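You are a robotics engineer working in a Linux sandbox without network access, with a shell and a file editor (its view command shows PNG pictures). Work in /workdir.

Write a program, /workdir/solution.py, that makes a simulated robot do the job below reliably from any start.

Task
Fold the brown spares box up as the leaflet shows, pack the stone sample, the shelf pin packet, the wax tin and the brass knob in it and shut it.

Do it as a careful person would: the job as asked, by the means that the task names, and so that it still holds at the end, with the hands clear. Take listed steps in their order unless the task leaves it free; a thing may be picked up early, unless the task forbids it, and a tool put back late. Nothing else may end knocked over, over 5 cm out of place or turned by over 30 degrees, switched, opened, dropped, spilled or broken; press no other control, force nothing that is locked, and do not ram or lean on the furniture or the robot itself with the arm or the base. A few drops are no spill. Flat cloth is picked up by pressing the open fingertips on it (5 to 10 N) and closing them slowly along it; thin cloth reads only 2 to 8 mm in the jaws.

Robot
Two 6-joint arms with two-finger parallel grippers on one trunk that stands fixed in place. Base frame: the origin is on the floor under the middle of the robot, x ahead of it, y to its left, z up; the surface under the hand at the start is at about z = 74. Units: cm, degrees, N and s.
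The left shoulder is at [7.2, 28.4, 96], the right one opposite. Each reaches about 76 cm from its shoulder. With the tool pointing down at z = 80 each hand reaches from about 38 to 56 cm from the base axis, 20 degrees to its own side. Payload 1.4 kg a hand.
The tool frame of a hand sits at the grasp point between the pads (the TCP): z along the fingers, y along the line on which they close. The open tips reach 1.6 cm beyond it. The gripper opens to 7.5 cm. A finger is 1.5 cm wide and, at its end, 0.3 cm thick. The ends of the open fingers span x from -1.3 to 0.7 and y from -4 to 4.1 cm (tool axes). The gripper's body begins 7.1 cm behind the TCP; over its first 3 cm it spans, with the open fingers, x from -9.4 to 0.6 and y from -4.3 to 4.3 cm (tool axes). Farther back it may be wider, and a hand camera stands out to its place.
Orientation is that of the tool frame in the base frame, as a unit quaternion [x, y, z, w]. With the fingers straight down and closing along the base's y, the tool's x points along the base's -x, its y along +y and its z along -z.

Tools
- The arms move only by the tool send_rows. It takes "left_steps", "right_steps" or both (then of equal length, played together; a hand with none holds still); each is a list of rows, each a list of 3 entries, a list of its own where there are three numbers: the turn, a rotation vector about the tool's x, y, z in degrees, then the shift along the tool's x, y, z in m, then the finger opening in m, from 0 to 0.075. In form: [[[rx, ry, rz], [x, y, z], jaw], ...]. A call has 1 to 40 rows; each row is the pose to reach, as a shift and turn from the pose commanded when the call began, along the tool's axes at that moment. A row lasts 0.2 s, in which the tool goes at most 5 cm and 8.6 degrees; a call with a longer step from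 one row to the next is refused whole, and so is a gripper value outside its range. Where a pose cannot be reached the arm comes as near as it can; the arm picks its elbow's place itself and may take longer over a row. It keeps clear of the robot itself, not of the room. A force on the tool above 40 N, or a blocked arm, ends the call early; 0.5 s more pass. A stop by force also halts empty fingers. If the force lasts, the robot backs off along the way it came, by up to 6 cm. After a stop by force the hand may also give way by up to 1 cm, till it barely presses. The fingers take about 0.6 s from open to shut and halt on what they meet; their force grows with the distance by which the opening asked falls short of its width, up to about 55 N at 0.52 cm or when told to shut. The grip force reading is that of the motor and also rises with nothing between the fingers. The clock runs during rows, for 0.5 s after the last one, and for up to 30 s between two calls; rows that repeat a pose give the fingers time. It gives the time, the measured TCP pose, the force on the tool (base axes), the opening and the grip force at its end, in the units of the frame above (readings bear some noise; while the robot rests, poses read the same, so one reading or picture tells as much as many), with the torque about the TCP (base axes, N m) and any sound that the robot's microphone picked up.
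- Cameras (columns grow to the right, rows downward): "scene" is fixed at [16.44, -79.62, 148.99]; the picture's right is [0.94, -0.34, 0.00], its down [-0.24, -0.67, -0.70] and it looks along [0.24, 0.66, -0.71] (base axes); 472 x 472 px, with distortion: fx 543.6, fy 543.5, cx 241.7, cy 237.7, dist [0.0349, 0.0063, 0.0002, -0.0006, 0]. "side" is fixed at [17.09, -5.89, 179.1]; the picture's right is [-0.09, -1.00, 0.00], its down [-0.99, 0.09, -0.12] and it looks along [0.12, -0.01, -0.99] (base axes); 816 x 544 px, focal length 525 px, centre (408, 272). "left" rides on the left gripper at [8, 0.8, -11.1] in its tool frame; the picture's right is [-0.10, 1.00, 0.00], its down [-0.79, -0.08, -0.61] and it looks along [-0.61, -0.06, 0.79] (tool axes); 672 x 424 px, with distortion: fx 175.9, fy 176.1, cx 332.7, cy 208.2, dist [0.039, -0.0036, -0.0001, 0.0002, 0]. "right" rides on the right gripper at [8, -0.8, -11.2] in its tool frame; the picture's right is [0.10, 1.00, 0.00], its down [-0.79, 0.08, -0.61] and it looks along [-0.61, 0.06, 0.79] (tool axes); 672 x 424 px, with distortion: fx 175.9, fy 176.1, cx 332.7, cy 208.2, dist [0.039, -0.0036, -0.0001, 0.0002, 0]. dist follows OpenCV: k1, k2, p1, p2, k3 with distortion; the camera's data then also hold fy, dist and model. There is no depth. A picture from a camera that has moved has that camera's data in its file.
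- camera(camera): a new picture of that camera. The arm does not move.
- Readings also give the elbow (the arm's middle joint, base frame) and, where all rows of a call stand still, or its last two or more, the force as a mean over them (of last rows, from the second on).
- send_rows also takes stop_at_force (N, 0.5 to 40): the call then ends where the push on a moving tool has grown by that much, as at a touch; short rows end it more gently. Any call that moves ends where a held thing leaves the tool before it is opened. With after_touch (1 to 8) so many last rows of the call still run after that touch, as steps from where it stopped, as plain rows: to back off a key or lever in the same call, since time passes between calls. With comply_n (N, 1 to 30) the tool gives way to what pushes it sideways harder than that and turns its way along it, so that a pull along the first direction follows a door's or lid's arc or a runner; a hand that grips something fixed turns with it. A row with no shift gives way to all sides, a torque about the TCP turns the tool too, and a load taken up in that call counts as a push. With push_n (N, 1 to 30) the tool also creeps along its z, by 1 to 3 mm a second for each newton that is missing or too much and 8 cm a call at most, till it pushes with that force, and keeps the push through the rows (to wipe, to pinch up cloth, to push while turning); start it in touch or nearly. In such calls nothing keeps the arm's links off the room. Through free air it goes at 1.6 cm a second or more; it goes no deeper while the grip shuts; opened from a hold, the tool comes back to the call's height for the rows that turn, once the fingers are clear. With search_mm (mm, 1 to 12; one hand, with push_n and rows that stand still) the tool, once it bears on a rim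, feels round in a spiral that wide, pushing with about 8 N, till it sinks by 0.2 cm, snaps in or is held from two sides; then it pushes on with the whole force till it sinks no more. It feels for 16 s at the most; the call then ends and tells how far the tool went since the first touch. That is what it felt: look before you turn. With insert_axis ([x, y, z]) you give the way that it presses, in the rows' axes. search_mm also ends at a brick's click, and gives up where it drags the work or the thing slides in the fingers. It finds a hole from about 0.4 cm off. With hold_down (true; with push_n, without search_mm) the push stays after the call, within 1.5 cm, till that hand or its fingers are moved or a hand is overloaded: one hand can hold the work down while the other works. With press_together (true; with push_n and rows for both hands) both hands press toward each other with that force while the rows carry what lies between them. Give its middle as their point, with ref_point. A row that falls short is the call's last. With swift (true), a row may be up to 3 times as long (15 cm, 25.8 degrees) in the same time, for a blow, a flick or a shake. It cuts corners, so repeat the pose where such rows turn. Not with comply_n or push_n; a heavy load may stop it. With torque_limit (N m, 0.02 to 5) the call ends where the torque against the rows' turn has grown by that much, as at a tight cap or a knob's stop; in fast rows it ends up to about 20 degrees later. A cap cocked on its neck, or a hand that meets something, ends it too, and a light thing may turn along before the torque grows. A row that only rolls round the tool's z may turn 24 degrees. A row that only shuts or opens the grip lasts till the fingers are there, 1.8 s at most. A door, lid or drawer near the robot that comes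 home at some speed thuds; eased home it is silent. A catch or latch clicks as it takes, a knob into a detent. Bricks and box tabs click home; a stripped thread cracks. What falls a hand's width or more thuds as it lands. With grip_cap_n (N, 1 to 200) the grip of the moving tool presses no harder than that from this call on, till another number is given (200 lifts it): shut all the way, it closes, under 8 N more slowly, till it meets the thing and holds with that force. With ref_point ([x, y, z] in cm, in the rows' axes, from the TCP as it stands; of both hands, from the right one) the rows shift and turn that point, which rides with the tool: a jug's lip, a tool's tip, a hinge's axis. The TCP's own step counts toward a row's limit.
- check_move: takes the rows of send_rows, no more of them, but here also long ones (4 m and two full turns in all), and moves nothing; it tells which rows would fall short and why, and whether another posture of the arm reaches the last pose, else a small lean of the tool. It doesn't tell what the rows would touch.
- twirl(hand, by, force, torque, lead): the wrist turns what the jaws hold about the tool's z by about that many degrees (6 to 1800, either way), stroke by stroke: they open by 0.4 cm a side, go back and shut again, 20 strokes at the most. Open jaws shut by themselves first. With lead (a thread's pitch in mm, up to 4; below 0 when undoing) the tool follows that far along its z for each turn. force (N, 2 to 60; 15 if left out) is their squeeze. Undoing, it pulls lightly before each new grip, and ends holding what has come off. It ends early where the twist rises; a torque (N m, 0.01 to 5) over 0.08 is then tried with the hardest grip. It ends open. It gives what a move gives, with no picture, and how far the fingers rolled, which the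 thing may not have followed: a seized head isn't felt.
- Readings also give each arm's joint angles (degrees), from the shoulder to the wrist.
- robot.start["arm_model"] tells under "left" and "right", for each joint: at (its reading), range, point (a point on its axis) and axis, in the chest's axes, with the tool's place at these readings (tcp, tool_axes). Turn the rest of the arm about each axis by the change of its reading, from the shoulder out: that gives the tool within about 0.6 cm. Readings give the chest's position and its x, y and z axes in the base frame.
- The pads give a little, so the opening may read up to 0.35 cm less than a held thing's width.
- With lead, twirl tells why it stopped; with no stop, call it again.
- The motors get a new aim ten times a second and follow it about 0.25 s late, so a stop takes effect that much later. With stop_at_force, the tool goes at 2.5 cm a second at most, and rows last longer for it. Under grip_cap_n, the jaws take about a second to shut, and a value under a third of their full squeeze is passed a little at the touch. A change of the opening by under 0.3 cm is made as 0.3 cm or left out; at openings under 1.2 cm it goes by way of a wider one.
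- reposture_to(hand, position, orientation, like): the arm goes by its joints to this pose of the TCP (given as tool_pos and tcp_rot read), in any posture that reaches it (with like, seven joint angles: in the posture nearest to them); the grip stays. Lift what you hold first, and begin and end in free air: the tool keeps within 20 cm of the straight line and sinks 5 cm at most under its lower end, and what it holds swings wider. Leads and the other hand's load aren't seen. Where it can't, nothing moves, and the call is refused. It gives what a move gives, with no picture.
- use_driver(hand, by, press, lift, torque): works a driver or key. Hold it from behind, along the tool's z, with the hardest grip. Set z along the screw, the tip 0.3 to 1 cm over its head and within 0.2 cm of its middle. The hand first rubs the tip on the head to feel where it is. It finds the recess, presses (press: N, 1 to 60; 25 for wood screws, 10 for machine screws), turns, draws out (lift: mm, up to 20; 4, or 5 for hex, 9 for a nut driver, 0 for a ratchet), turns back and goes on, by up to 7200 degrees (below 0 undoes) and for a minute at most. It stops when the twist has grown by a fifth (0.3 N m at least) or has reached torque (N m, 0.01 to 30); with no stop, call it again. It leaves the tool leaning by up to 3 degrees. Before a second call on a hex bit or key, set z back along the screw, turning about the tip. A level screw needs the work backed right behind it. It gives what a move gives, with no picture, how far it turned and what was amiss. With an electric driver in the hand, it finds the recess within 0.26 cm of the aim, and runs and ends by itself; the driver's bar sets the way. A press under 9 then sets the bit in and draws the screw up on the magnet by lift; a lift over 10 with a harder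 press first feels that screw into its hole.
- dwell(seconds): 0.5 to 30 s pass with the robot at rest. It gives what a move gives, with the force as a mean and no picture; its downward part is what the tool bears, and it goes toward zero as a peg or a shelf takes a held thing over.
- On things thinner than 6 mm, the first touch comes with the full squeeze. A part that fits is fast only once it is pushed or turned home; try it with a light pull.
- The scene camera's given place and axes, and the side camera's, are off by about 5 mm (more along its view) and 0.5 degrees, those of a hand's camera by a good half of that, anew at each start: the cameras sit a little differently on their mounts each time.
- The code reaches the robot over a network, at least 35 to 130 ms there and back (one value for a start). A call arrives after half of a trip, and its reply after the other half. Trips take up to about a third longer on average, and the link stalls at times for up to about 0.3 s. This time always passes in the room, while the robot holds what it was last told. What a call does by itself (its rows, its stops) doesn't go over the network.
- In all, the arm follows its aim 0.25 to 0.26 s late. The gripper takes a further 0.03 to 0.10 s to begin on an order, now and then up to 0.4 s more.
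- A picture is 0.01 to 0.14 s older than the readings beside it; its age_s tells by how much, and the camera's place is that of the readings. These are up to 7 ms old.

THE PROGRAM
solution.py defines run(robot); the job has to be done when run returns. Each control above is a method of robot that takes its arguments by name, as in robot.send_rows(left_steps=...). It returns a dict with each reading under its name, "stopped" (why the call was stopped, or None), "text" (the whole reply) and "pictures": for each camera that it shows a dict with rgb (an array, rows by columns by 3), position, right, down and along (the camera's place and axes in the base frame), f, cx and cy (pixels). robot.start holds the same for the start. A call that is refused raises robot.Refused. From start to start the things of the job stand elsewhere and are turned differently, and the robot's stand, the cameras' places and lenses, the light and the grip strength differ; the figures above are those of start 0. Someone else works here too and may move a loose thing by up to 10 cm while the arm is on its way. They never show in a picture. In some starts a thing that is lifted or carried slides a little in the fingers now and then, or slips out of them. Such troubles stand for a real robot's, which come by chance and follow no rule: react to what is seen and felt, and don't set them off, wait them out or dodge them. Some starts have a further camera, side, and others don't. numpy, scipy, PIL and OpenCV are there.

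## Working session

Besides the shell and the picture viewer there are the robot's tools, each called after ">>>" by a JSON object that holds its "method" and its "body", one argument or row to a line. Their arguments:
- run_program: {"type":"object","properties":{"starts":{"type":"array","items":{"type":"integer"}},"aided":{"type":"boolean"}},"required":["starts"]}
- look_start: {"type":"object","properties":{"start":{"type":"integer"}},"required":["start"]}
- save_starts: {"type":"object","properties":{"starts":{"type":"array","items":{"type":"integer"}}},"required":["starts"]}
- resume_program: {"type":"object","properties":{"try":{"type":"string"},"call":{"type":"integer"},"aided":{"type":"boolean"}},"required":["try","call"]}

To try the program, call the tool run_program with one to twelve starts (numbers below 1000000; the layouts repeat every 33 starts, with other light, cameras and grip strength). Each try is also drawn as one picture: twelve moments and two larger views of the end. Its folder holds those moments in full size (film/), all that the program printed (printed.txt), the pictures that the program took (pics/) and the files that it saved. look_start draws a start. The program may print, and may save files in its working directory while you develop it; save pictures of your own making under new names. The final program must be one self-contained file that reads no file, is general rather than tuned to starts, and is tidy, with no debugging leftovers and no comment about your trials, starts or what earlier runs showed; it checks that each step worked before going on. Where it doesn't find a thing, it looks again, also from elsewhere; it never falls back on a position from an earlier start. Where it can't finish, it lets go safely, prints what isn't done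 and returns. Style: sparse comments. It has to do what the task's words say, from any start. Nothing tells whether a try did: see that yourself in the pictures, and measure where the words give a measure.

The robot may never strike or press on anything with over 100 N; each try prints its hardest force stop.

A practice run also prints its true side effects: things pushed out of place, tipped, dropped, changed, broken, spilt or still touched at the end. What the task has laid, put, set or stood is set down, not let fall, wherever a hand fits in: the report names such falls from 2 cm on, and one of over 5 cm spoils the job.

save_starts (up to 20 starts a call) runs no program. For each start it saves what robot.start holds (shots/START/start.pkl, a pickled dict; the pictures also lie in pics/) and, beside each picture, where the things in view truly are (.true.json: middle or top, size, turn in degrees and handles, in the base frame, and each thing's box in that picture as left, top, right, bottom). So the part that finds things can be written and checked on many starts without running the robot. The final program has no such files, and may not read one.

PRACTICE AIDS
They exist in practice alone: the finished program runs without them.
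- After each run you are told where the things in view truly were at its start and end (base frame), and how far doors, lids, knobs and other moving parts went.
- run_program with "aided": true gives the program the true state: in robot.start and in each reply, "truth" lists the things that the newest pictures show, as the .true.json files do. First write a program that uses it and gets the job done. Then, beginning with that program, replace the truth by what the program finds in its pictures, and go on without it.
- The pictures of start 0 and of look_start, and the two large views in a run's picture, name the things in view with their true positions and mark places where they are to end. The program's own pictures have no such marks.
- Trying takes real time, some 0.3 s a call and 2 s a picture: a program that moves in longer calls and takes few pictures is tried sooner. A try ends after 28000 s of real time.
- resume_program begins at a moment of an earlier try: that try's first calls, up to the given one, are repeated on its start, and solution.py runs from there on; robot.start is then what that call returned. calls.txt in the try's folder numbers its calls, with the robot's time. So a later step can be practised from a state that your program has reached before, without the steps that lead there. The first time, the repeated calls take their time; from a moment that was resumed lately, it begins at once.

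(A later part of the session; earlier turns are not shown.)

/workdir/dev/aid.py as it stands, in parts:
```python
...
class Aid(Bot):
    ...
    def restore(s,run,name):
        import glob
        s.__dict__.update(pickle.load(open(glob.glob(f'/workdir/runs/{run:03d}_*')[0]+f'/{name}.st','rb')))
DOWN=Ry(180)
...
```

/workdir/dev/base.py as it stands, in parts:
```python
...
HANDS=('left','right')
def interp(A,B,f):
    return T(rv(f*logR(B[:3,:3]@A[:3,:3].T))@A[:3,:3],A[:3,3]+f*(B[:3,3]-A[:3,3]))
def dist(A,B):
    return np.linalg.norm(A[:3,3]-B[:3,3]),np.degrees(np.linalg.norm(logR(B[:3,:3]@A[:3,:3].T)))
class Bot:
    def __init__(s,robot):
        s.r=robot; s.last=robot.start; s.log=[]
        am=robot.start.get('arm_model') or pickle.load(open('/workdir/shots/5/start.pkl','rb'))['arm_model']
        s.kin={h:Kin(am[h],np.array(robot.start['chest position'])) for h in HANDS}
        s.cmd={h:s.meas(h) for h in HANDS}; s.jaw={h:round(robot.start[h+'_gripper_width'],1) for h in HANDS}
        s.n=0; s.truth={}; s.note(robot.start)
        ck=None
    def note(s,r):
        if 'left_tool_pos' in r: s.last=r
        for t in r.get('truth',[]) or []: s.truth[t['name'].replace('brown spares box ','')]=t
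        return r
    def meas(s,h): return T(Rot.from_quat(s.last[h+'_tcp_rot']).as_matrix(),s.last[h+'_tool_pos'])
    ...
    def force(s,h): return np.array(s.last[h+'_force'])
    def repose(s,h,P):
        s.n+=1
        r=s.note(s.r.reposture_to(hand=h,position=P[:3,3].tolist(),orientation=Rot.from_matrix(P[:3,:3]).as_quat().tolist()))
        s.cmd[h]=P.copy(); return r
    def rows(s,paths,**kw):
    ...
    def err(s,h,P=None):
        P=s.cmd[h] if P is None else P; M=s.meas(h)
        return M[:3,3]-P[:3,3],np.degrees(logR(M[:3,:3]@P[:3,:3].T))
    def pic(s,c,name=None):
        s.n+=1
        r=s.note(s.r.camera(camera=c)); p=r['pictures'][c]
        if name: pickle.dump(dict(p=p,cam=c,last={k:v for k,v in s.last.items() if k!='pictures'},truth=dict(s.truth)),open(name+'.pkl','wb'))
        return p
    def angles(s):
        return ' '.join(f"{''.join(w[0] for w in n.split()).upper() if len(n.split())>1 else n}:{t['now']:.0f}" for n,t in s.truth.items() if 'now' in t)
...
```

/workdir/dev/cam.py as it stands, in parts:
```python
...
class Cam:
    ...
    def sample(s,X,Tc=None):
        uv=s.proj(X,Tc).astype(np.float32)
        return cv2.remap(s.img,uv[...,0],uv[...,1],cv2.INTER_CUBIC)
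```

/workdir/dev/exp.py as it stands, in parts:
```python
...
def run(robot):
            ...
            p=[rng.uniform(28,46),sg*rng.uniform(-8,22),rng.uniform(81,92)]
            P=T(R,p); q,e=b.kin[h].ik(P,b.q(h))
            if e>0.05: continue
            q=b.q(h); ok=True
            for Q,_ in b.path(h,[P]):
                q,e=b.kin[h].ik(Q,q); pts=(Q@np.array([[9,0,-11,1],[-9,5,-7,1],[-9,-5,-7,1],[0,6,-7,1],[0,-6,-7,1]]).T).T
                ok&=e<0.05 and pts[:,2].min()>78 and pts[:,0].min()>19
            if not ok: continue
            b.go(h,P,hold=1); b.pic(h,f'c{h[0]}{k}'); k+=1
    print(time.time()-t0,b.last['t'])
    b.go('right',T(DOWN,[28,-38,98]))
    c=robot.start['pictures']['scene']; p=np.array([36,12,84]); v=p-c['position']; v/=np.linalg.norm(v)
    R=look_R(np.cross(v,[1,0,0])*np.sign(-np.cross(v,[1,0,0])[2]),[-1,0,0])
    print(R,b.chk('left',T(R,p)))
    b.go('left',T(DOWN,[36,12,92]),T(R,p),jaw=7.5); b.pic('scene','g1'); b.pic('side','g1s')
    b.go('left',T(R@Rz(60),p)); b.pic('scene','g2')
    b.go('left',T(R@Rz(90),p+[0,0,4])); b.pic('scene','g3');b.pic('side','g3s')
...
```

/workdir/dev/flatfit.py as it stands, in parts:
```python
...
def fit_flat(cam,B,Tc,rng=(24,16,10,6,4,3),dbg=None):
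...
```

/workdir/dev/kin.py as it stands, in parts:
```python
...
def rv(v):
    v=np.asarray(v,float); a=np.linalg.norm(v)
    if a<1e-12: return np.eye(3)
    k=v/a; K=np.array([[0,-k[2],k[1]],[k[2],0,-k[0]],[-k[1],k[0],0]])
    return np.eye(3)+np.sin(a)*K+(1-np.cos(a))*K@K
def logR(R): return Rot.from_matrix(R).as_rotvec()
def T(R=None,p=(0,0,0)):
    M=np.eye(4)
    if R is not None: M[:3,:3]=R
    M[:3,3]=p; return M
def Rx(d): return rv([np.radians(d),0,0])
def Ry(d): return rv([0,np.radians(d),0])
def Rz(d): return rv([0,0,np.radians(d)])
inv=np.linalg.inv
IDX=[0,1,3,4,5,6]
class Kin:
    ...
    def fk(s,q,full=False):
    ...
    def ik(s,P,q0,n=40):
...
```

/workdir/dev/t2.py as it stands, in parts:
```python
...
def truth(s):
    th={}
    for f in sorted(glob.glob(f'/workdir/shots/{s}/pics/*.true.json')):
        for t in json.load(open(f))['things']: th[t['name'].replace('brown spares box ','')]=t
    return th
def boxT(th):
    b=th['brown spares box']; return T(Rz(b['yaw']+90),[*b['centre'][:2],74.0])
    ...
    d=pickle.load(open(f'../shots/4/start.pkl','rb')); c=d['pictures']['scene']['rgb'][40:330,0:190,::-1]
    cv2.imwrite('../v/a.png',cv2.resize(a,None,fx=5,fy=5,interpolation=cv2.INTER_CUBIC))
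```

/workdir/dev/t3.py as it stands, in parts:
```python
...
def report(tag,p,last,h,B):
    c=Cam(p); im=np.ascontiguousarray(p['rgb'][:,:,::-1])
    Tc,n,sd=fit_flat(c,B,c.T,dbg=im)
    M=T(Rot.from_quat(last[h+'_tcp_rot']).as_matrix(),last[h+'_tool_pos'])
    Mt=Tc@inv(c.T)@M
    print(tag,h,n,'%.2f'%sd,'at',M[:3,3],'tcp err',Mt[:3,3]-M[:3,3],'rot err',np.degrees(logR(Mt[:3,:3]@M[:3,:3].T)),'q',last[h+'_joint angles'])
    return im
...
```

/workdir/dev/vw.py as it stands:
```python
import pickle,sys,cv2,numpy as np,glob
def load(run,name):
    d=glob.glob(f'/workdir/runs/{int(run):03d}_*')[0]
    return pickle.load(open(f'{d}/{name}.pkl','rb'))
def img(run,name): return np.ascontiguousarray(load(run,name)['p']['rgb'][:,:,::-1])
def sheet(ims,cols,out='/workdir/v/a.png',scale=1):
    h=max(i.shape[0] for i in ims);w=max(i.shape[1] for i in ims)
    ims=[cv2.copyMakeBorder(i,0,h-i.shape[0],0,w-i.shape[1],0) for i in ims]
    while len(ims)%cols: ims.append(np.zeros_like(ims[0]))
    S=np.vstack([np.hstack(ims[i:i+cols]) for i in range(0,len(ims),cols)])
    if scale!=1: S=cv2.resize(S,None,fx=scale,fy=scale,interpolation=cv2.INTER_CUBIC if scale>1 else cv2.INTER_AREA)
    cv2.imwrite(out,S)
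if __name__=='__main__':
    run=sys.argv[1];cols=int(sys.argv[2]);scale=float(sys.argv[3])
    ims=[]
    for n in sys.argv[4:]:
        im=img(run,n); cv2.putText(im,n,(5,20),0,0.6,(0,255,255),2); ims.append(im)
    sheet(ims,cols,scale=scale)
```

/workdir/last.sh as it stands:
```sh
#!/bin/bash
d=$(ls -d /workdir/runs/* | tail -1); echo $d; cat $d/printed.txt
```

>>> {"method": "run_program", "body": {
  "starts": [23],
  "aided": true
}}

```text
start 23: the program ran to its end; ended at 174 s after 122 calls; force stops 0; side effects: none; picture: runs/010_start23/film.png
truly, at the start (base frame, cm): brown spares box middle [39.1, 3.3, 74.1], turned -87.0 degrees; stone sample middle [30.2, 27.3, 74.9], turned 141.0 degrees; brown spares box inside top [39.2, 3.3, 74.2], turned -87.0 degrees; shelf pin packet middle [42.7, 30.9, 74.9], turned -20.0 degrees; wax tin middle [51.6, -18.9, 74.9], turned -76.0 degrees; brass knob middle [42.5, -22.5, 75.0], turned 91.0 degrees; brown spares box left side middle [38.5, 16.0, 74.1], turned to 0.0 degrees (shut 90.0, open 0.0); brown spares box left front ear middle [28.9, 15.5, 74.1], turned to -0.0 degrees (shut 90.0, open 0.0); brown spares box left back ear middle [48.0, 16.4, 74.1], turned to 0.0 degrees (shut 90.0, open 0.0); brown spares box front wall middle [29.5, 2.9, 74.1], turned to -0.0 degrees (shut 90.0, open 0.0); brown spares box wall top middle [26.7, 2.7, 74.1], turned to -0.0 degrees (shut 90.0, open 0.0); brown spares box back wall middle [48.7, 3.7, 74.1], turned to -0.0 degrees (shut 90.0, open 0.0); brown spares box inner wall middle [23.9, 2.6, 74.1], turned to -0.0 degrees (shut 90.0, open 0.0); brown spares box left lid wing middle [57.7, 15.9, 74.1], turned to 0.0 degrees (shut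 90.0, open 0.0); brown spares box lid middle [57.9, 4.1, 74.1], turned to 0.0 degrees (shut 90.0, open 0.0); brown spares box right side middle [39.7, -9.4, 74.1], turned to 0.0 degrees (shut 90.0, open 0.0)
truly, at the end (base frame, cm): brown spares box middle [39.1, 3.3, 74.1], turned -87.0 degrees; stone sample middle [30.2, 27.3, 74.9], turned 141.0 degrees; brown spares box inside top [39.2, 3.3, 74.2], turned -87.0 degrees; shelf pin packet middle [42.7, 30.9, 74.9], turned -20.0 degrees; wax tin middle [51.6, -18.9, 74.9], turned -76.0 degrees; brass knob middle [42.5, -22.5, 75.0], turned 91.0 degrees; brown spares box left side middle [38.5, 16.0, 74.1], turned to 0.0 degrees (shut 90.0, open 0.0); brown spares box left front ear middle [28.9, 15.5, 74.1], turned to -0.0 degrees (shut 90.0, open 0.0); brown spares box right side middle [39.7, -9.4, 74.1], turned to 0.0 degrees (shut 90.0, open 0.0); brown spares box front wall middle [29.5, 2.9, 74.1], turned to -0.0 degrees (shut 90.0, open 0.0); brown spares box right front ear middle [30.0, -9.8, 74.1], turned to -0.0 degrees (shut 90.0, open 0.0); brown spares box wall top middle [26.7, 2.7, 74.1], turned to -0.0 degrees (shut 90.0, open 0.0); brown spares box left back ear middle [48.0, 16.4, 74.1], turned to 0.0 degrees (shut 90.0, open 0.0); brown spares box inner wall middle [23.9, 2.6, 74.1], turned to -0.0 degrees (shut 90.0, open 0.0); brown spares box back wall middle [48.7, 3.7, 74.1], turned to -0.0 degrees (shut 90.0, open 0.0); brown spares box right back ear middle [49.2, -8.9, 74.1], turned to 0.0 degrees (shut 90.0, open 0.0)
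truly, parts that move: brown spares box left side turns from 90 (shut) to 0 (open) degrees: 0 at the start, 0 to 0 on the way, 0 at the end; brown spares box left front ear turns from 90 (shut) to 0 (open) degrees: -0 at the start, -0 to -0 on the way, -0 at the end; brown spares box left back ear turns from 90 (shut) to 0 (open) degrees: 0 at the start, 0 to 0 on the way, 0 at the end; brown spares box front wall turns from 90 (shut) to 0 (open) degrees: -0 at the start, -0 to -0 on the way, -0 at the end; brown spares box wall top turns from 90 (shut) to 0 (open) degrees: -0 at the start, -0 to -0 on the way, -0 at the end; brown spares box back wall turns from 90 (shut) to 0 (open) degrees: -0 at the start, -0 to -0 on the way, -0 at the end; brown spares box inner wall turns from 90 (shut) to 0 (open) degrees: -0 at the start, -0 to -0 on the way, -0 at the end; brown spares box left lid wing turns from 90 (shut) to 0 (open) degrees: 0 at the start, 0 to 0 on the way, 0 at the end
132.53333568572998 150.7
UNREACH left [36. 12. 84.] [ 42.07  69.94  42.74  88.   125.63  55.35] 9.303866545147397
[[-1.    0.   -0.  ]
 [ 0.    0.62  0.78]
 [ 0.    0.78 -0.62]] False
```

```bash
cd /workdir; python3 dev/vw.py 10 3 1 g1 g2 g3 g4 g5 g6
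```

```text
(no output)
```

View /workdir/v/a.png

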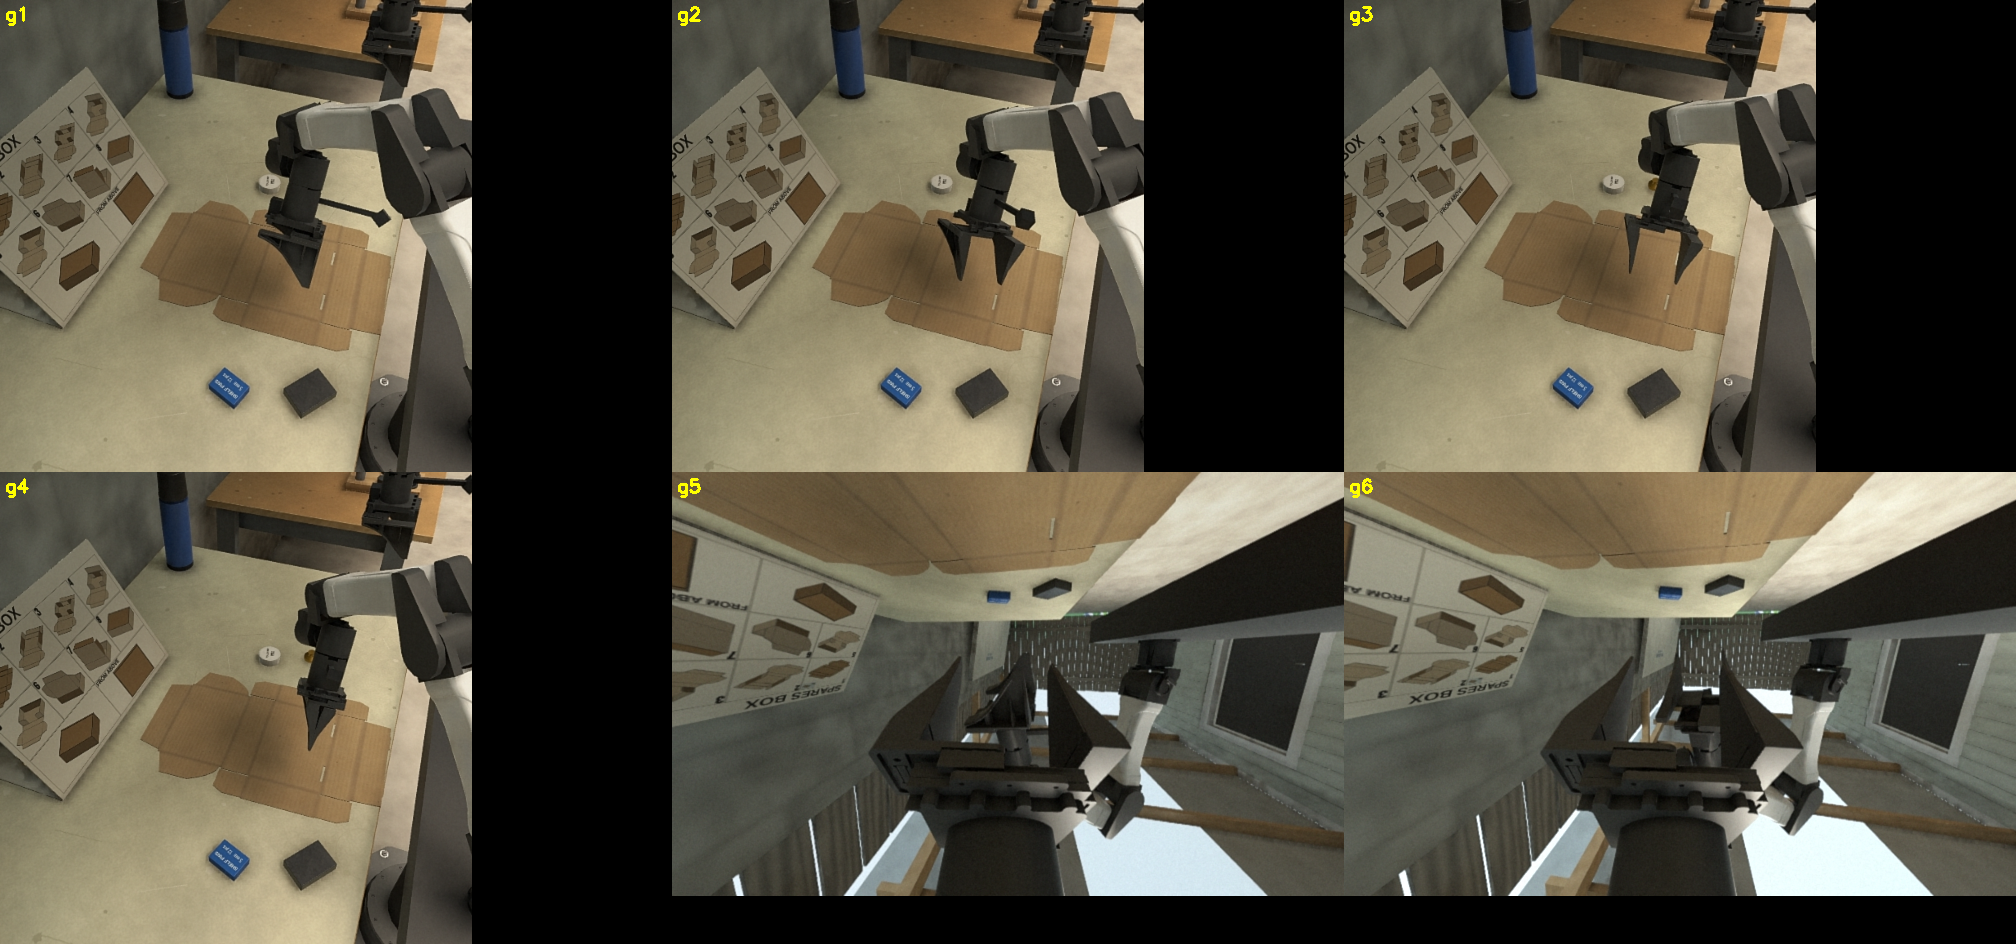

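```bash
cd /workdir/dev; cat > t4.py <<'E'
from flatfit import *
from t2 import truth,boxT
import pickle,vw
from scipy.optimize import least_squares
np.set_printoptions(precision=2,suppress=True,linewidth=170)
def M_(d,h): return T(Rot.from_quat(d['last'][h+'_tcp_rot']).as_matrix(),d['last'][h+'_tool_pos'])
ims=[]
for n,ax,off in (('g1',0,3.9),('g3',1,0),('g4',1,0)):
    d=vw.load(10,n); c=Cam(d['p']); M=M_(d,'left')@T(rv(np.radians([2,-2.7,-2])),[.25,-.45,0]); S=22
    A,Z=np.meshgrid(np.arange(-14,12,1/S) if ax==0 else np.arange(-9,9,1/S),np.arange(-26,4,1/S))
    P=np.stack([A,A*0+off,Z] if ax==0 else [A*0,A,Z],-1)@M[:3,:3].T+M[:3,3]
    im=np.ascontiguousarray(np.clip(c.sample(P)[:,:,::-1]*1.6,0,255).astype(np.uint8))
    for a in range(-14,13,2):
        u=int((a-A[0,0])*S); cv2.putText(im,str(a),(u-6,12),0,.4,(0,0,255))
        for z in range(-26,5,2): v=int((z+26)*S); cv2.circle(im,(u,v),1,(0,255,255),-1); cv2.putText(im,str(z),(0,v+4),0,.4,(0,0,255))
    ims.append(im)
cv2.imwrite('../v/a.png',np.hstack(ims))
s0=pickle.load(open('../shots/23/start.pkl','rb')); B=boxT(truth(23))
for h,E0 in (('left',T(rv(np.radians([2,-2.7,-2])),[.25,-.45,0])),('right',T(rv(np.radians([-.4,3.5,.5])),[.25,-.65,-.35]))):
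    K=Kin(s0['arm_model'][h],np.array(s0['chest position'])); D=[]
    for k in range(26):
        d=vw.load(10,f'c{h[0]}{k}'); c=Cam(d['p']); M=M_(d,h); C=inv(M)@c.T
        Tc,n,sd=fit_flat(c,B,M@E0@C); Mt=Tc@inv(C); q=np.array(d['last'][h+'_joint angles'])[IDX]
        if n>90: D.append((q,M,Mt,n))
    E=np.array([np.r_[(inv(M)@Mt)[:3,3],np.degrees(logR((inv(M)@Mt)[:3,:3]))] for q,M,Mt,n in D]); print(h,len(D),'const',E.mean(0),'sd',E.std(0))
    print('fk vs reading',np.std([K.fk(q)[:3,3]-M[:3,3] for q,M,_,_ in D],0),np.mean([K.fk(q)[:3,3]-M[:3,3] for q,M,_,_ in D],0))
    def res(x,mode):
        r=[]
        for q,M,Mt,n in D:
            P0,J,pt=K.fk(q,True); dq=x[:6].copy()
            if mode>1:
                g=np.array([np.cross(J[3:,i],(P0@[-4,0,-10,1])[:3]-pt[i])[2] for i in range(6)])/30; dq+=x[15:21]*g
            P=K.fk(q+dq*(mode>0))@inv(P0)@M@T(rv(np.radians(x[9:12])),x[6:9]); P=T(Rz(x[14]),[x[12],x[13],0])@T(None,-B[:3,3])@P; P[:3,3]+=B[:3,3]
            r.append(np.r_[P[:3,3]-Mt[:3,3],np.degrees(logR(P[:3,:3]@Mt[:3,:3].T))*0.25])
        return np.r_[np.ravel(r),x[:6]*0.02,x[6:9]*.1,x[9:12]*.02,x[12:15]*.5,x[15:]*.05]
    for mode in (0,1,2):
        o=least_squares(res,np.zeros(21),args=(mode,)); r=o.fun[:6*len(D)].reshape(-1,6)
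        print(mode,'res',r.std(0)*[1,1,1,4,4,4],'dq',o.x[:6],'mount',o.x[6:12],'box',o.x[12:15],'flex',o.x[15:])
E
python3 t4.py
```

```text
left 21 const [-0.06 -0.43 -0.08 -0.28 -2.53 -0.67] sd [0.41 0.28 0.28 1.98 0.78 1.18]
fk vs reading [0.02 0.03 0.02] [ 0.   -0.   -0.01]
0 res [0.19 0.23 0.32 1.38 0.82 0.88] dq [0. 0. 0. 0. 0. 0.] mount [-0.13 -0.03 -0.23 -0.1  -2.38 -0.15] box [-0.37 -0.34  0.65] flex [0. 0. 0. 0. 0. 0.]
1 res [0.1  0.07 0.13 0.28 0.24 0.18] dq [-0.11 -0.46  0.8  -3.67 -1.14  0.66] mount [ 0.08 -0.   -0.06 -0.46 -0.02 -0.93] box [-1.06  0.24  0.35] flex [0. 0. 0. 0. 0. 0.]
2 res [0.08 0.07 0.1  0.19 0.21 0.17] dq [-0.14 -1.84  0.58 -3.8  -1.09  0.7 ] mount [ 0.1   0.01  0.05 -0.23  0.07 -0.96] box [-1.03  0.19  0.37] flex [-0.   -0.77 -0.68 -0.72 -1.71 -0.06]
right 25 const [ 0.67 -0.76 -0.23 -1.64  2.27  1.08] sd [0.7  0.38 0.32 2.11 1.25 1.05]
fk vs reading [0.03 0.02 0.02] [ 0.   -0.01 -0.02]
0 res [0.21 0.3  0.39 1.82 0.63 0.74] dq [0. 0. 0. 0. 0. 0.] mount [ 0.57 -0.04  0.16 -1.43  2.03  1.79] box [ 0.25 -0.94  0.86] flex [0. 0. 0. 0. 0. 0.]
1 res [0.12 0.09 0.11 0.18 0.23 0.15] dq [-0.82  0.58  0.12  3.27 -1.37 -0.69] mount [ 0.36 -0.11 -0.2  -0.22 -0.17  0.17] box [ 1.22 -0.07  0.76] flex [0. 0. 0. 0. 0. 0.]
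2 res [0.09 0.09 0.09 0.22 0.2  0.15] dq [-0.9   1.34 -0.95  3.55 -1.25 -0.6 ] mount [ 0.39 -0.12 -0.09 -0.28 -0.13 -0.07] box [ 1.04 -0.14  0.69] flex [ 0.    0.36 -0.38 -2.06  1.29 -0.23]
```

View /workdir/v/a.png

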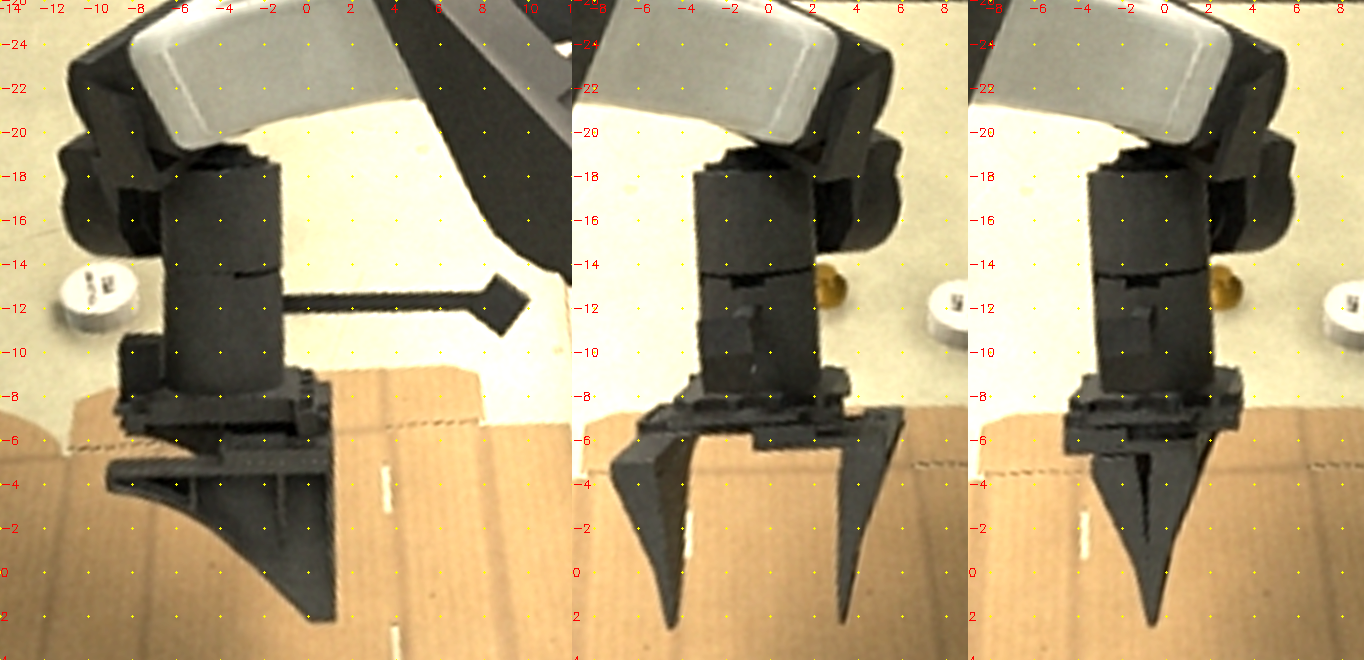

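```bash
cd /workdir
cat > dev/arm.py <<'E'
from base import *
from flatfit import *
from scipy.optimize import least_squares
DOWN=Ry(180); TIP=T(None,[0,0,1.6]); SG={'left':1,'right':-1}
def other(h): return 'left' if h=='right' else 'right'
class Cal:
    """x: joint offsets (6), camera shift (3) and turn (3), base shift (3) and yaw."""
    def __init__(s,kin): s.kin=kin; s.x=np.zeros(16); s.obs=[]
    def base(s,x): o=s.kin.pt[0]; return T(None,o+x[12:15])@T(Rz(x[15]))@T(None,-o)
    def mount(s,x): return T(rv(np.radians(x[9:12])),x[6:9])
    def tool(s,q,M,x=None):
        x=s.x if x is None else x
        return s.base(x)@s.kin.fk(q+x[:6])@inv(s.kin.fk(q))@M
    def cam(s,q,M,Tc,x=None):
        x=s.x if x is None else x
        return s.tool(q,M,x)@inv(M)@Tc@s.mount(x)
    def fit(s):
        sd=np.r_[1,1,1,4,4,4,[.25]*3,[.3]*3,[1.5]*3,1]
        def res(x):
            r=[]
            for q,M,Tc,Tt in s.obs:
                P=s.cam(q,M,Tc,x); r+=[(P[:3,3]-Tt[:3,3])/.1,np.degrees(logR(P[:3,:3]@Tt[:3,:3].T))/.25]
            return np.r_[np.concatenate(r),x/sd]
        o=least_squares(res,s.x); s.x=o.x; return o.fun[:-16].reshape(-1,6).std(0)
def grip_pts(jaw):
    P=[]
    for d in np.arange(0,7.01,0.5):
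        lo=-min(9.4,0.6+0.85*d+max(0,d-4.5)*2.1)
        for x in np.linspace(lo,0.7,int((0.7-lo)/0.6)+2):
            for sg in (1,-1): P+=[[x,sg*jaw/2,-d],[x,sg*(jaw/2+0.3+0.26*d),-d]]
    n=len(P)
    P+=[[x,y,z] for x in np.linspace(-9.4,.7,9) for y in np.linspace(-4.3,4.3,7) for z in (-8,-10.5)]
    P+=[[-4.4+2.9*np.cos(a),2.9*np.sin(a),z] for a in np.arange(0,6.2,.6) for z in np.arange(-11,-21,-1.5)]
    P+=[[x,0,-14] for x in range(-1,8)]+[[x,y,z] for x,z in ((7,-14),(10,-14),(8.6,-12.4),(8.6,-15.4)) for y in (-2,0,2)]
    return np.array(P),n
class Aid(Bot):
    def __init__(s,robot):
        Bot.__init__(s,robot); s.cal={h:Cal(s.kin[h]) for h in HANDS}; s.B=None; s.at={}; s.qc={h:s.q(h) for h in HANDS}
    def boxT(s):
        t=s.truth['brown spares box']; return T(Rz(t['yaw']+90),[*t['centre'][:2],74.0])
    def upd(s):
        B=s.boxT()
        s.B=B
    def now(s,h): return s.cal[h].tool(s.q(h),s.meas(h))@TIP
    def tip(s,h): return (inv(s.B)@s.now(h))[:3,3]
    def calib(s,h,name=None):
        c=Cam(s.pic(h,name)); M=s.meas(h); q=s.q(h); C=s.cal[h]
        Tt,n,sd=fit_flat(c,s.boxT(),C.cam(q,M,c.T))
        if n>70: C.obs.append((q,M,c.T,Tt)); print('cal',h,n,C.fit()) if len(C.obs)>5 else C.fit()
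    def solve(s,h,P,q):
        C=s.cal[h]; k=s.kin[h]; rng=k.rng; k.rng=rng+C.x[:6,None]+[1,-1]
        q,e=k.ik(inv(C.base(C.x))@P@inv(TIP),q+C.x[:6]); k.rng=rng
        return q-C.x[:6],e
    def plan(s,h,way,v,w,hold):
        A,ja=s.at.get(h,(s.now(h),s.jaw[h])); out=[]; q=s.qc[h]
        for B,jb in way:
            jb=ja if jb is None else jb
            d,a=dist(A,B); n=max(1,int(np.ceil(max(d/v,a/w,abs(jb-ja)/2))))
            for i in range(n):
                P=interp(A,B,(i+1)/n); q,e=s.solve(h,P,q)
                if e>0.05: print('UNREACH',h,(inv(s.B)@P)[:3,3],q,e); raise SystemExit
                out.append((s.kin[h].fk(q),ja+(jb-ja)*(i+1)/n))
            A,ja=B,jb
        s.at[h]=(A,ja); s.qc[h]=q
        return out+out[-1:]*hold
    def mv(s,h,*way,v=3,w=6,hold=0,**kw):
        """way: (R, tip point[, jaw]) in the box frame"""
        way=[(s.B@T(x[0],x[1]),x[2] if len(x)>2 else None) for x in way]
        r=s.rows({h:s.plan(h,way,v,w,hold)},**kw)
        e=np.linalg.norm(s.err(h)[0])
        if e>1.5: print('BIGERR',h,s.err(h)[0],[l for l in r['text'].split('\n') if not l.startswith(('left_','right_','chest','t:')) and 'allow' not in l])
        return r
    def sync(s,h,P):
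        s.repose(h,P); s.qc[h]=s.q(h); s.at.pop(h,None)
    def F(s,h): return (s.B[:3,:3].T@s.force(h)).round()
    def A(s): return ' '.join(a for a in s.angles().split() if not a.endswith((':0',':-0')))
    def rep(s,h,tag=''):
        t=s.truth['brown spares box']; snd=[l for l in s.last['text'].split('\n') if 'sound' in l or 'click' in l]
        print(tag,h[0],s.tip(h).round(1),s.F(h),t['centre'],t['yaw'],t['tilt'],'|',s.A(),*snd)
    def wait(s,t): s.n+=1; s.note(s.r.dwell(seconds=t))
    KEYS=('cmd','jaw','cal','B','n','at','qc','truth')
    def state(s,name): pickle.dump({k:getattr(s,k) for k in s.KEYS},open(name+'.st','wb')); print('STATE',name,'call',s.n)
    def restore(s,run,name):
        import glob
        s.__dict__.update(pickle.load(open(glob.glob(f'/workdir/runs/{run:03d}_*')[0]+f'/{name}.st','rb')))
        s.kin={h:s.cal[h].kin for h in HANDS}; s.note(s.r.start)
def ang(b,n): return b.truth.get(n,{}).get('now',np.nan)
def ori(h,roll=0,pitch=0,yaw=0):
    """roll: wrist leans to the hand's own side; pitch: wrist leans to the robot; yaw: body swings inward"""
    g=SG[h]; return Rx(-g*roll)@Ry(-pitch)@Rz(-g*yaw)@DOWN
def finger(h,R,p,jaw,which):
    """waypoint putting the inner face's tip of the finger on the hand's own side (which=1) or the far side (-1) at p"""
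    return (R,np.array(p,float)-R@[0,which*SG[h]*jaw/2,0],jaw)
cs=lambda a:np.cos(np.radians(a)); sn=lambda a:np.sin(np.radians(a))
E
cat > dev/steps.py <<'E'
from arm import *
NAME={'left':'left','right':'right'}
def calibrate(b):
    b.upd()
    for h in HANDS: b.sync(h,T(DOWN,[30,SG[h]*24,96]))
    for h in HANDS:
        g=SG[h]
        for R,p in ((ori(h,10,0,0),(-6,12,16)),(ori(h,45,-10,0),(-4,12,8)),(ori(h,20,10,45),(0,4,12)),(ori(h,0,0,90),(-4,0,10)),(ori(h,0,10,0),(3,2,10)),(ori(h,30,0,-20),(-5,8,10))):
            b.mv(h,(R,np.array(p)*[1,g,1],7.5),hold=1); b.calib(h)
        b.mv(h,(ori(h),(-5,g*22,14),0))
def hold(b,h,R,p,z=-0.6):
    b.mv(h,(R,(*p,9),0)); b.mv(h,(R,(*p,1)),(R,(*p,z)),v=2)
def release(b,h,up=10):
    P=inv(b.B)@b.at[h][0]; b.mv(h,(P[:3,:3],[*P[:2,3],up]))
def side(b,h):
    g=SG[h]; R=ori(h,55); o=other(h); n=h+' side'
    hold(b,o,ori(o,15),(0,-g*3)); b.upd()
    f=lambda y,z:finger(h,R,(0,g*y,z),4,1)
    arc=lambda r,a0,a1:[f(10.1+r*cs(a),r*sn(a)) for a in np.linspace(a0,a1,int(abs(a1-a0)/8)+2)]
    b.mv(h,f(16.3,6),f(16.1,1)); b.mv(h,f(16,-0.25),f(14.2,-0.25),v=1); b.rep(h,'edge')
    b.mv(h,*arc(4.5,8,65),v=1); b.rep(h,'lift')
    b.mv(h,f(16.5,4.5),f(17,0.6),f(14,0.6),*arc(4,15,137)); b.rep(h,'over'); b.wait(30)
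    b.mv(h,*arc(4,130,60),f(16,9)); b.rep(h,'rest')
    release(b,o)
def ear(b,h,e,top=165,wait=2):
    g=SG[h]; R=ori(h,0,8 if e>0 else 0); r=3.3; lead=-0.7 if e>0 else 2.1
    def wp(a,z=3.3):
        X=e*(6.75+r*cs(a))-lead; Y=10.1-r*sn(a)+(0.8*min(1,max(0,(110-a)/40)))-0.1
        out=max(10.3+max(0,(120-a)/20),Y+0.6); jaw=out-Y
        return (R,(X,g*(Y+out)/2,z),jaw)
    b.mv(h,wp(-35,9),wp(-35),v=3); b.rep(h,'down')
    b.mv(h,*[wp(a) for a in range(-25,101,12)]); b.rep(h,'100')
    b.mv(h,*[wp(a) for a in np.linspace(108,top,7)],hold=2); b.rep(h,'top'); b.wait(wait); b.pic(h,f'ear{h[0]}{e}')
    b.mv(h,*[wp(a) for a in np.linspace(top,70,9)],wp(70,9)); b.rep(h,'rest')
E
cat > dev/exp.py <<'E'
from steps import *
def run(robot):
    b=Aid(robot); calibrate(b); b.state('cal')
    for h in ('right','left'): side(b,h)
    b.state('sides')
    for h in ('left','right'):
        o=other(h); b.mv(h,(ori(h),(0,SG[h]*16,10))); hold(b,o,ori(o,20),(0,SG[o]*2)); b.upd()
        for e in (-1,1): ear(b,h,e)
        release(b,o)
    b.pic('side','e1'); b.pic('left','e2'); b.pic('right','e3'); b.pic('scene','e4')
    b.state('ears')
E
```

```text
(no output)
```

>>> {"method": "run_program", "body": {
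  "starts": [23],
  "aided": true
}}

```text
start 23: the program ran to its end; ended at 203 s after 82 calls; force stops 0; side effects: none; picture: runs/011_start23/film.png
truly, at the start (base frame, cm): brown spares box middle [39.1, 3.3, 74.1], turned -87.0 degrees; stone sample middle [30.2, 27.3, 74.9], turned 141.0 degrees; brown spares box inside top [39.2, 3.3, 74.2], turned -87.0 degrees; shelf pin packet middle [42.7, 30.9, 74.9], turned -20.0 degrees; wax tin middle [51.6, -18.9, 74.9], turned -76.0 degrees; brass knob middle [42.5, -22.5, 75.0], turned 91.0 degrees; brown spares box left side middle [38.5, 16.0, 74.1], turned to 0.0 degrees (shut 90.0, open 0.0); brown spares box left front ear middle [28.9, 15.5, 74.1], turned to -0.0 degrees (shut 90.0, open 0.0); brown spares box left back ear middle [48.0, 16.4, 74.1], turned to 0.0 degrees (shut 90.0, open 0.0); brown spares box front wall middle [29.5, 2.9, 74.1], turned to -0.0 degrees (shut 90.0, open 0.0); brown spares box wall top middle [26.7, 2.7, 74.1], turned to -0.0 degrees (shut 90.0, open 0.0); brown spares box back wall middle [48.7, 3.7, 74.1], turned to -0.0 degrees (shut 90.0, open 0.0); brown spares box inner wall middle [23.9, 2.6, 74.1], turned to -0.0 degrees (shut 90.0, open 0.0); brown spares box left lid wing middle [57.7, 15.9, 74.1], turned to 0.0 degrees (shut 90.0, open 0.0); brown spares box lid middle [57.9, 4.1, 74.1], turned to 0.0 degrees (shut 90.0, open 0.0); brown spares box right side middle [39.7, -9.4, 74.1], turned to 0.0 degrees (shut 90.0, open 0.0)
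truly, at the end (base frame, cm): brown spares box middle [39.3, 2.9, 74.1], turned -88.0 degrees; stone sample middle [30.2, 27.3, 74.9], turned 141.0 degrees; brown spares box inside top [39.5, 2.9, 74.2], turned -88.0 degrees; shelf pin packet middle [42.7, 30.9, 74.9], turned -20.0 degrees; wax tin middle [51.6, -18.9, 74.9], turned -76.0 degrees; brass knob middle [42.5, -22.5, 75.0], turned 91.0 degrees; brown spares box right back ear middle [49.2, -7.2, 76.6], turned to 1.2 degrees (shut 90.0, open 0.0); brown spares box right side middle [39.8, -7.7, 76.7], turned to 79.0 degrees (shut 90.0, open 0.0); brown spares box left side middle [38.9, 13.6, 76.7], turned to 77.9 degrees (shut 90.0, open 0.0); brown spares box back wall middle [48.9, 3.3, 74.1], turned to 0.1 degrees (shut 90.0, open 0.0); brown spares box front wall middle [29.8, 2.6, 74.1], turned to 0.0 degrees (shut 90.0, open 0.0); brown spares box right lid wing middle [58.9, -8.1, 74.1], turned to 0.1 degrees (shut 90.0, open 0.0); brown spares box left front ear middle [29.3, 13.2, 76.6], turned to 0.5 degrees (shut 90.0, open 0.0); brown spares box left back ear middle [48.4, 13.9, 76.6], turned to 1.2 degrees (shut 90.0, open 0.0); brown spares box wall top middle [26.9, 2.5, 74.1], turned to -0.2 degrees (shut 90.0, open 0.0); brown spares box lid middle [58.1, 3.6, 74.1], turned to -0.1 degrees (shut 90.0, open 0.0)
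truly, parts that move: brown spares box left side turns from 90 (shut) to 0 (open) degrees: 0 at the start, 0 to 127.9 on the way, 77.9 at the end; brown spares box left front ear turns from 90 (shut) to 0 (open) degrees: -0 at the start, -0 to 15.1 on the way, 0.5 at the end; brown spares box left back ear turns from 90 (shut) to 0 (open) degrees: 0 at the start, -0.8 to 11.3 on the way, 1.2 at the end; brown spares box front wall turns from 90 (shut) to 0 (open) degrees: -0 at the start, -4.2 to 0.8 on the way, 0 at the end; brown spares box wall top turns from 90 (shut) to 0 (open) degrees: -0 at the start, -0.2 to 2 on the way, -0.2 at the end; brown spares box back wall turns from 90 (shut) to 0 (open) degrees: -0 at the start, -4.2 to 1.2 on the way, 0.1 at the end; brown spares box inner wall turns from 90 (shut) to 0 (open) degrees: -0 at the start, -0 to 1.3 on the way, 1.2 at the end; brown spares box left lid wing turns from 90 (shut) to 0 (open) degrees: 0 at the start, 0 to 0.1 on the way, 0.1 at the end
133 [0.49 0.79 0.41 0.24 0.82 0.42]
cal right 129 [0.6  1.11 0.53 0.6  0.88 0.68]
STATE cal call 28
edge r [ -0.1 -13.7   1.6] [  1. -14.  10.] [39.1, 3.3, 74.1] -87.0 0 | 
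lift r [ -0.1 -11.9   5. ] [  2. -12.   6.] [39.1, 3.7, 74.1] -88.0 0 | RS:39
over r [-0.3 -6.1  4.6] [-2. -3.  3.] [39.1, 3.7, 74.1] -88.0 0 | RS:128
rest r [  0.4 -14.9  10.2] [ 1. -0. -2.] [39.1, 3.7, 74.1] -88.0 0 | RS:77
edge l [-0.2 13.7  1.6] [ 1. 12.  8.] [39.1, 3.5, 74.1] -88.0 0 | RS:77
lift l [-0.1 11.9  4.9] [ 1. 12.  6.] [39.2, 3.0, 74.1] -87.0 0 | LS:38 RS:77
over l [-0.2  6.2  4.6] [-1.  2.  3.] [39.2, 3.0, 74.1] -87.0 0 | LS:124 RS:77
rest l [ 0.2 14.9 10.2] [-0. -0. -2.] [39.2, 3.0, 74.1] -87.0 0 | LS:76 RS:77
STATE sides call 46
down l [-12.1  15.5   3.6] [ 0. -0.  2.] [39.2, 3.1, 74.1] -87.0 0 | LS:76 RS:77
BIGERR left [-2.23  1.29  0.56] []
100 l [-10.9  10.8   3.7] [-7.  4.  2.] [39.3, 3.1, 74.2] -87.0 1 | LS:109 LFE:15 FW:-4 WT:2 BW:1 IW:1 RS:77
top l [-6.8 10.4  3.5] [-6.  2.  1.] [39.5, 3.2, 74.1] -88.0 0 | LS:105 LFE:8 FW:-1 WT:1 IW:1 RS:77
rest l [-9.9 10.6  8.8] [ 1. -1. -1.] [39.5, 3.1, 74.1] -88.0 0 | LS:77 LFE:1 LBE:-1 IW:1 RS:77
down l [ 9.7 15.4  3.6] [-0. -0.  1.] [39.5, 3.2, 74.1] -88.0 0 | LS:77 LFE:1 LBE:-1 IW:1 RS:77
BIGERR left [ 1.93  1.51 -0.07] []
100 l [ 9.3 10.8  3.3] [10.  5.  2.] [39.5, 3.2, 74.3] -88.0 1 | LS:115 LFE:1 LBE:11 FW:1 BW:-4 IW:1 RS:77
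top l [ 4.2 10.1  3.1] [ 4. -2. -0.] [39.4, 3.1, 74.1] -87.0 0 | LS:108 IW:1 RS:77
rest l [ 9.1 10.2  8.7] [ 1. -0. -2.] [39.4, 3.1, 74.1] -88.0 0 | LS:78 LBE:1 IW:1 RS:77
down r [-12.1 -15.6   3.6] [-0. -2.  2.] [39.4, 3.1, 74.1] -87.0 0 | LS:78 LBE:1 IW:1 RS:77
BIGERR right [-2.01 -1.53  0.22] []
100 r [-10.8 -10.8   3.7] [-8. -6.  1.] [39.4, 3.0, 74.2] -87.0 1 | LS:78 LBE:1 FW:-4 WT:2 BW:1 IW:1 RS:111 RFE:14
BIGERR right [-1.28 -0.76  0.23] []
top r [ -7.  -10.5   3.6] [-7. -3.  2.] [39.5, 2.9, 74.1] -87.0 0 | LS:78 LBE:1 FW:-1 IW:1 RS:104 RFE:8
rest r [ -9.5 -10.1   8.6] [ 1.  1. -1.] [39.6, 3.0, 74.1] -87.0 0 | LS:78 LBE:1 IW:1 RS:79 RFE:1
down r [  9.7 -15.3   3.6] [1. 0. 1.] [39.6, 3.0, 74.1] -87.0 0 | LS:78 LBE:1 IW:1 RS:78 RFE:1
BIGERR right [ 2.06 -1.42  0.06] []
100 r [  9.3 -10.9   3.3] [10. -3.  0.] [39.6, 2.9, 74.2] -87.0 1 | LS:78 LBE:1 FW:1 BW:-3 IW:1 RS:109 RFE:1 RBE:12
top r [  4.3 -10.1   3.1] [ 4.  2. -0.] [39.3, 2.9, 74.1] -88.0 0 | LS:78 LBE:1 IW:1 RS:109 RBE:1
rest r [  9.1 -10.1   8.6] [ 1.  0. -2.] [39.3, 2.9, 74.1] -88.0 0 | LS:78 LBE:1 IW:1 RS:79 RBE:1
STATE ears call 82
```

```bash
cd /workdir; ./last.sh | head -22
```

```text
/workdir/runs/011_start23
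cal left 133 [0.49 0.79 0.41 0.24 0.82 0.42]
cal right 129 [0.6  1.11 0.53 0.6  0.88 0.68]
STATE cal call 28
edge r [ -0.1 -13.7   1.6] [  1. -14.  10.] [39.1, 3.3, 74.1] -87.0 0 | 
lift r [ -0.1 -11.9   5. ] [  2. -12.   6.] [39.1, 3.7, 74.1] -88.0 0 | RS:39
over r [-0.3 -6.1  4.6] [-2. -3.  3.] [39.1, 3.7, 74.1] -88.0 0 | RS:128
rest r [  0.4 -14.9  10.2] [ 1. -0. -2.] [39.1, 3.7, 74.1] -88.0 0 | RS:77
edge l [-0.2 13.7  1.6] [ 1. 12.  8.] [39.1, 3.5, 74.1] -88.0 0 | RS:77
lift l [-0.1 11.9  4.9] [ 1. 12.  6.] [39.2, 3.0, 74.1] -87.0 0 | LS:38 RS:77
over l [-0.2  6.2  4.6] [-1.  2.  3.] [39.2, 3.0, 74.1] -87.0 0 | LS:124 RS:77
rest l [ 0.2 14.9 10.2] [-0. -0. -2.] [39.2, 3.0, 74.1] -87.0 0 | LS:76 RS:77
STATE sides call 46
down l [-12.1  15.5   3.6] [ 0. -0.  2.] [39.2, 3.1, 74.1] -87.0 0 | LS:76 RS:77
BIGERR left [-2.23  1.29  0.56] []
100 l [-10.9  10.8   3.7] [-7.  4.  2.] [39.3, 3.1, 74.2] -87.0 1 | LS:109 LFE:15 FW:-4 WT:2 BW:1 IW:1 RS:77
top l [-6.8 10.4  3.5] [-6.  2.  1.] [39.5, 3.2, 74.1] -88.0 0 | LS:105 LFE:8 FW:-1 WT:1 IW:1 RS:77
rest l [-9.9 10.6  8.8] [ 1. -1. -1.] [39.5, 3.1, 74.1] -88.0 0 | LS:77 LFE:1 LBE:-1 IW:1 RS:77
down l [ 9.7 15.4  3.6] [-0. -0.  1.] [39.5, 3.2, 74.1] -88.0 0 | LS:77 LFE:1 LBE:-1 IW:1 RS:77
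BIGERR left [ 1.93  1.51 -0.07] []
100 l [ 9.3 10.8  3.3] [10.  5.  2.] [39.5, 3.2, 74.3] -88.0 1 | LS:115 LFE:1 LBE:11 FW:1 BW:-4 IW:1 RS:77
top l [ 4.2 10.1  3.1] [ 4. -2. -0.] [39.4, 3.1, 74.1] -87.0 0 | LS:108 IW:1 RS:77
```

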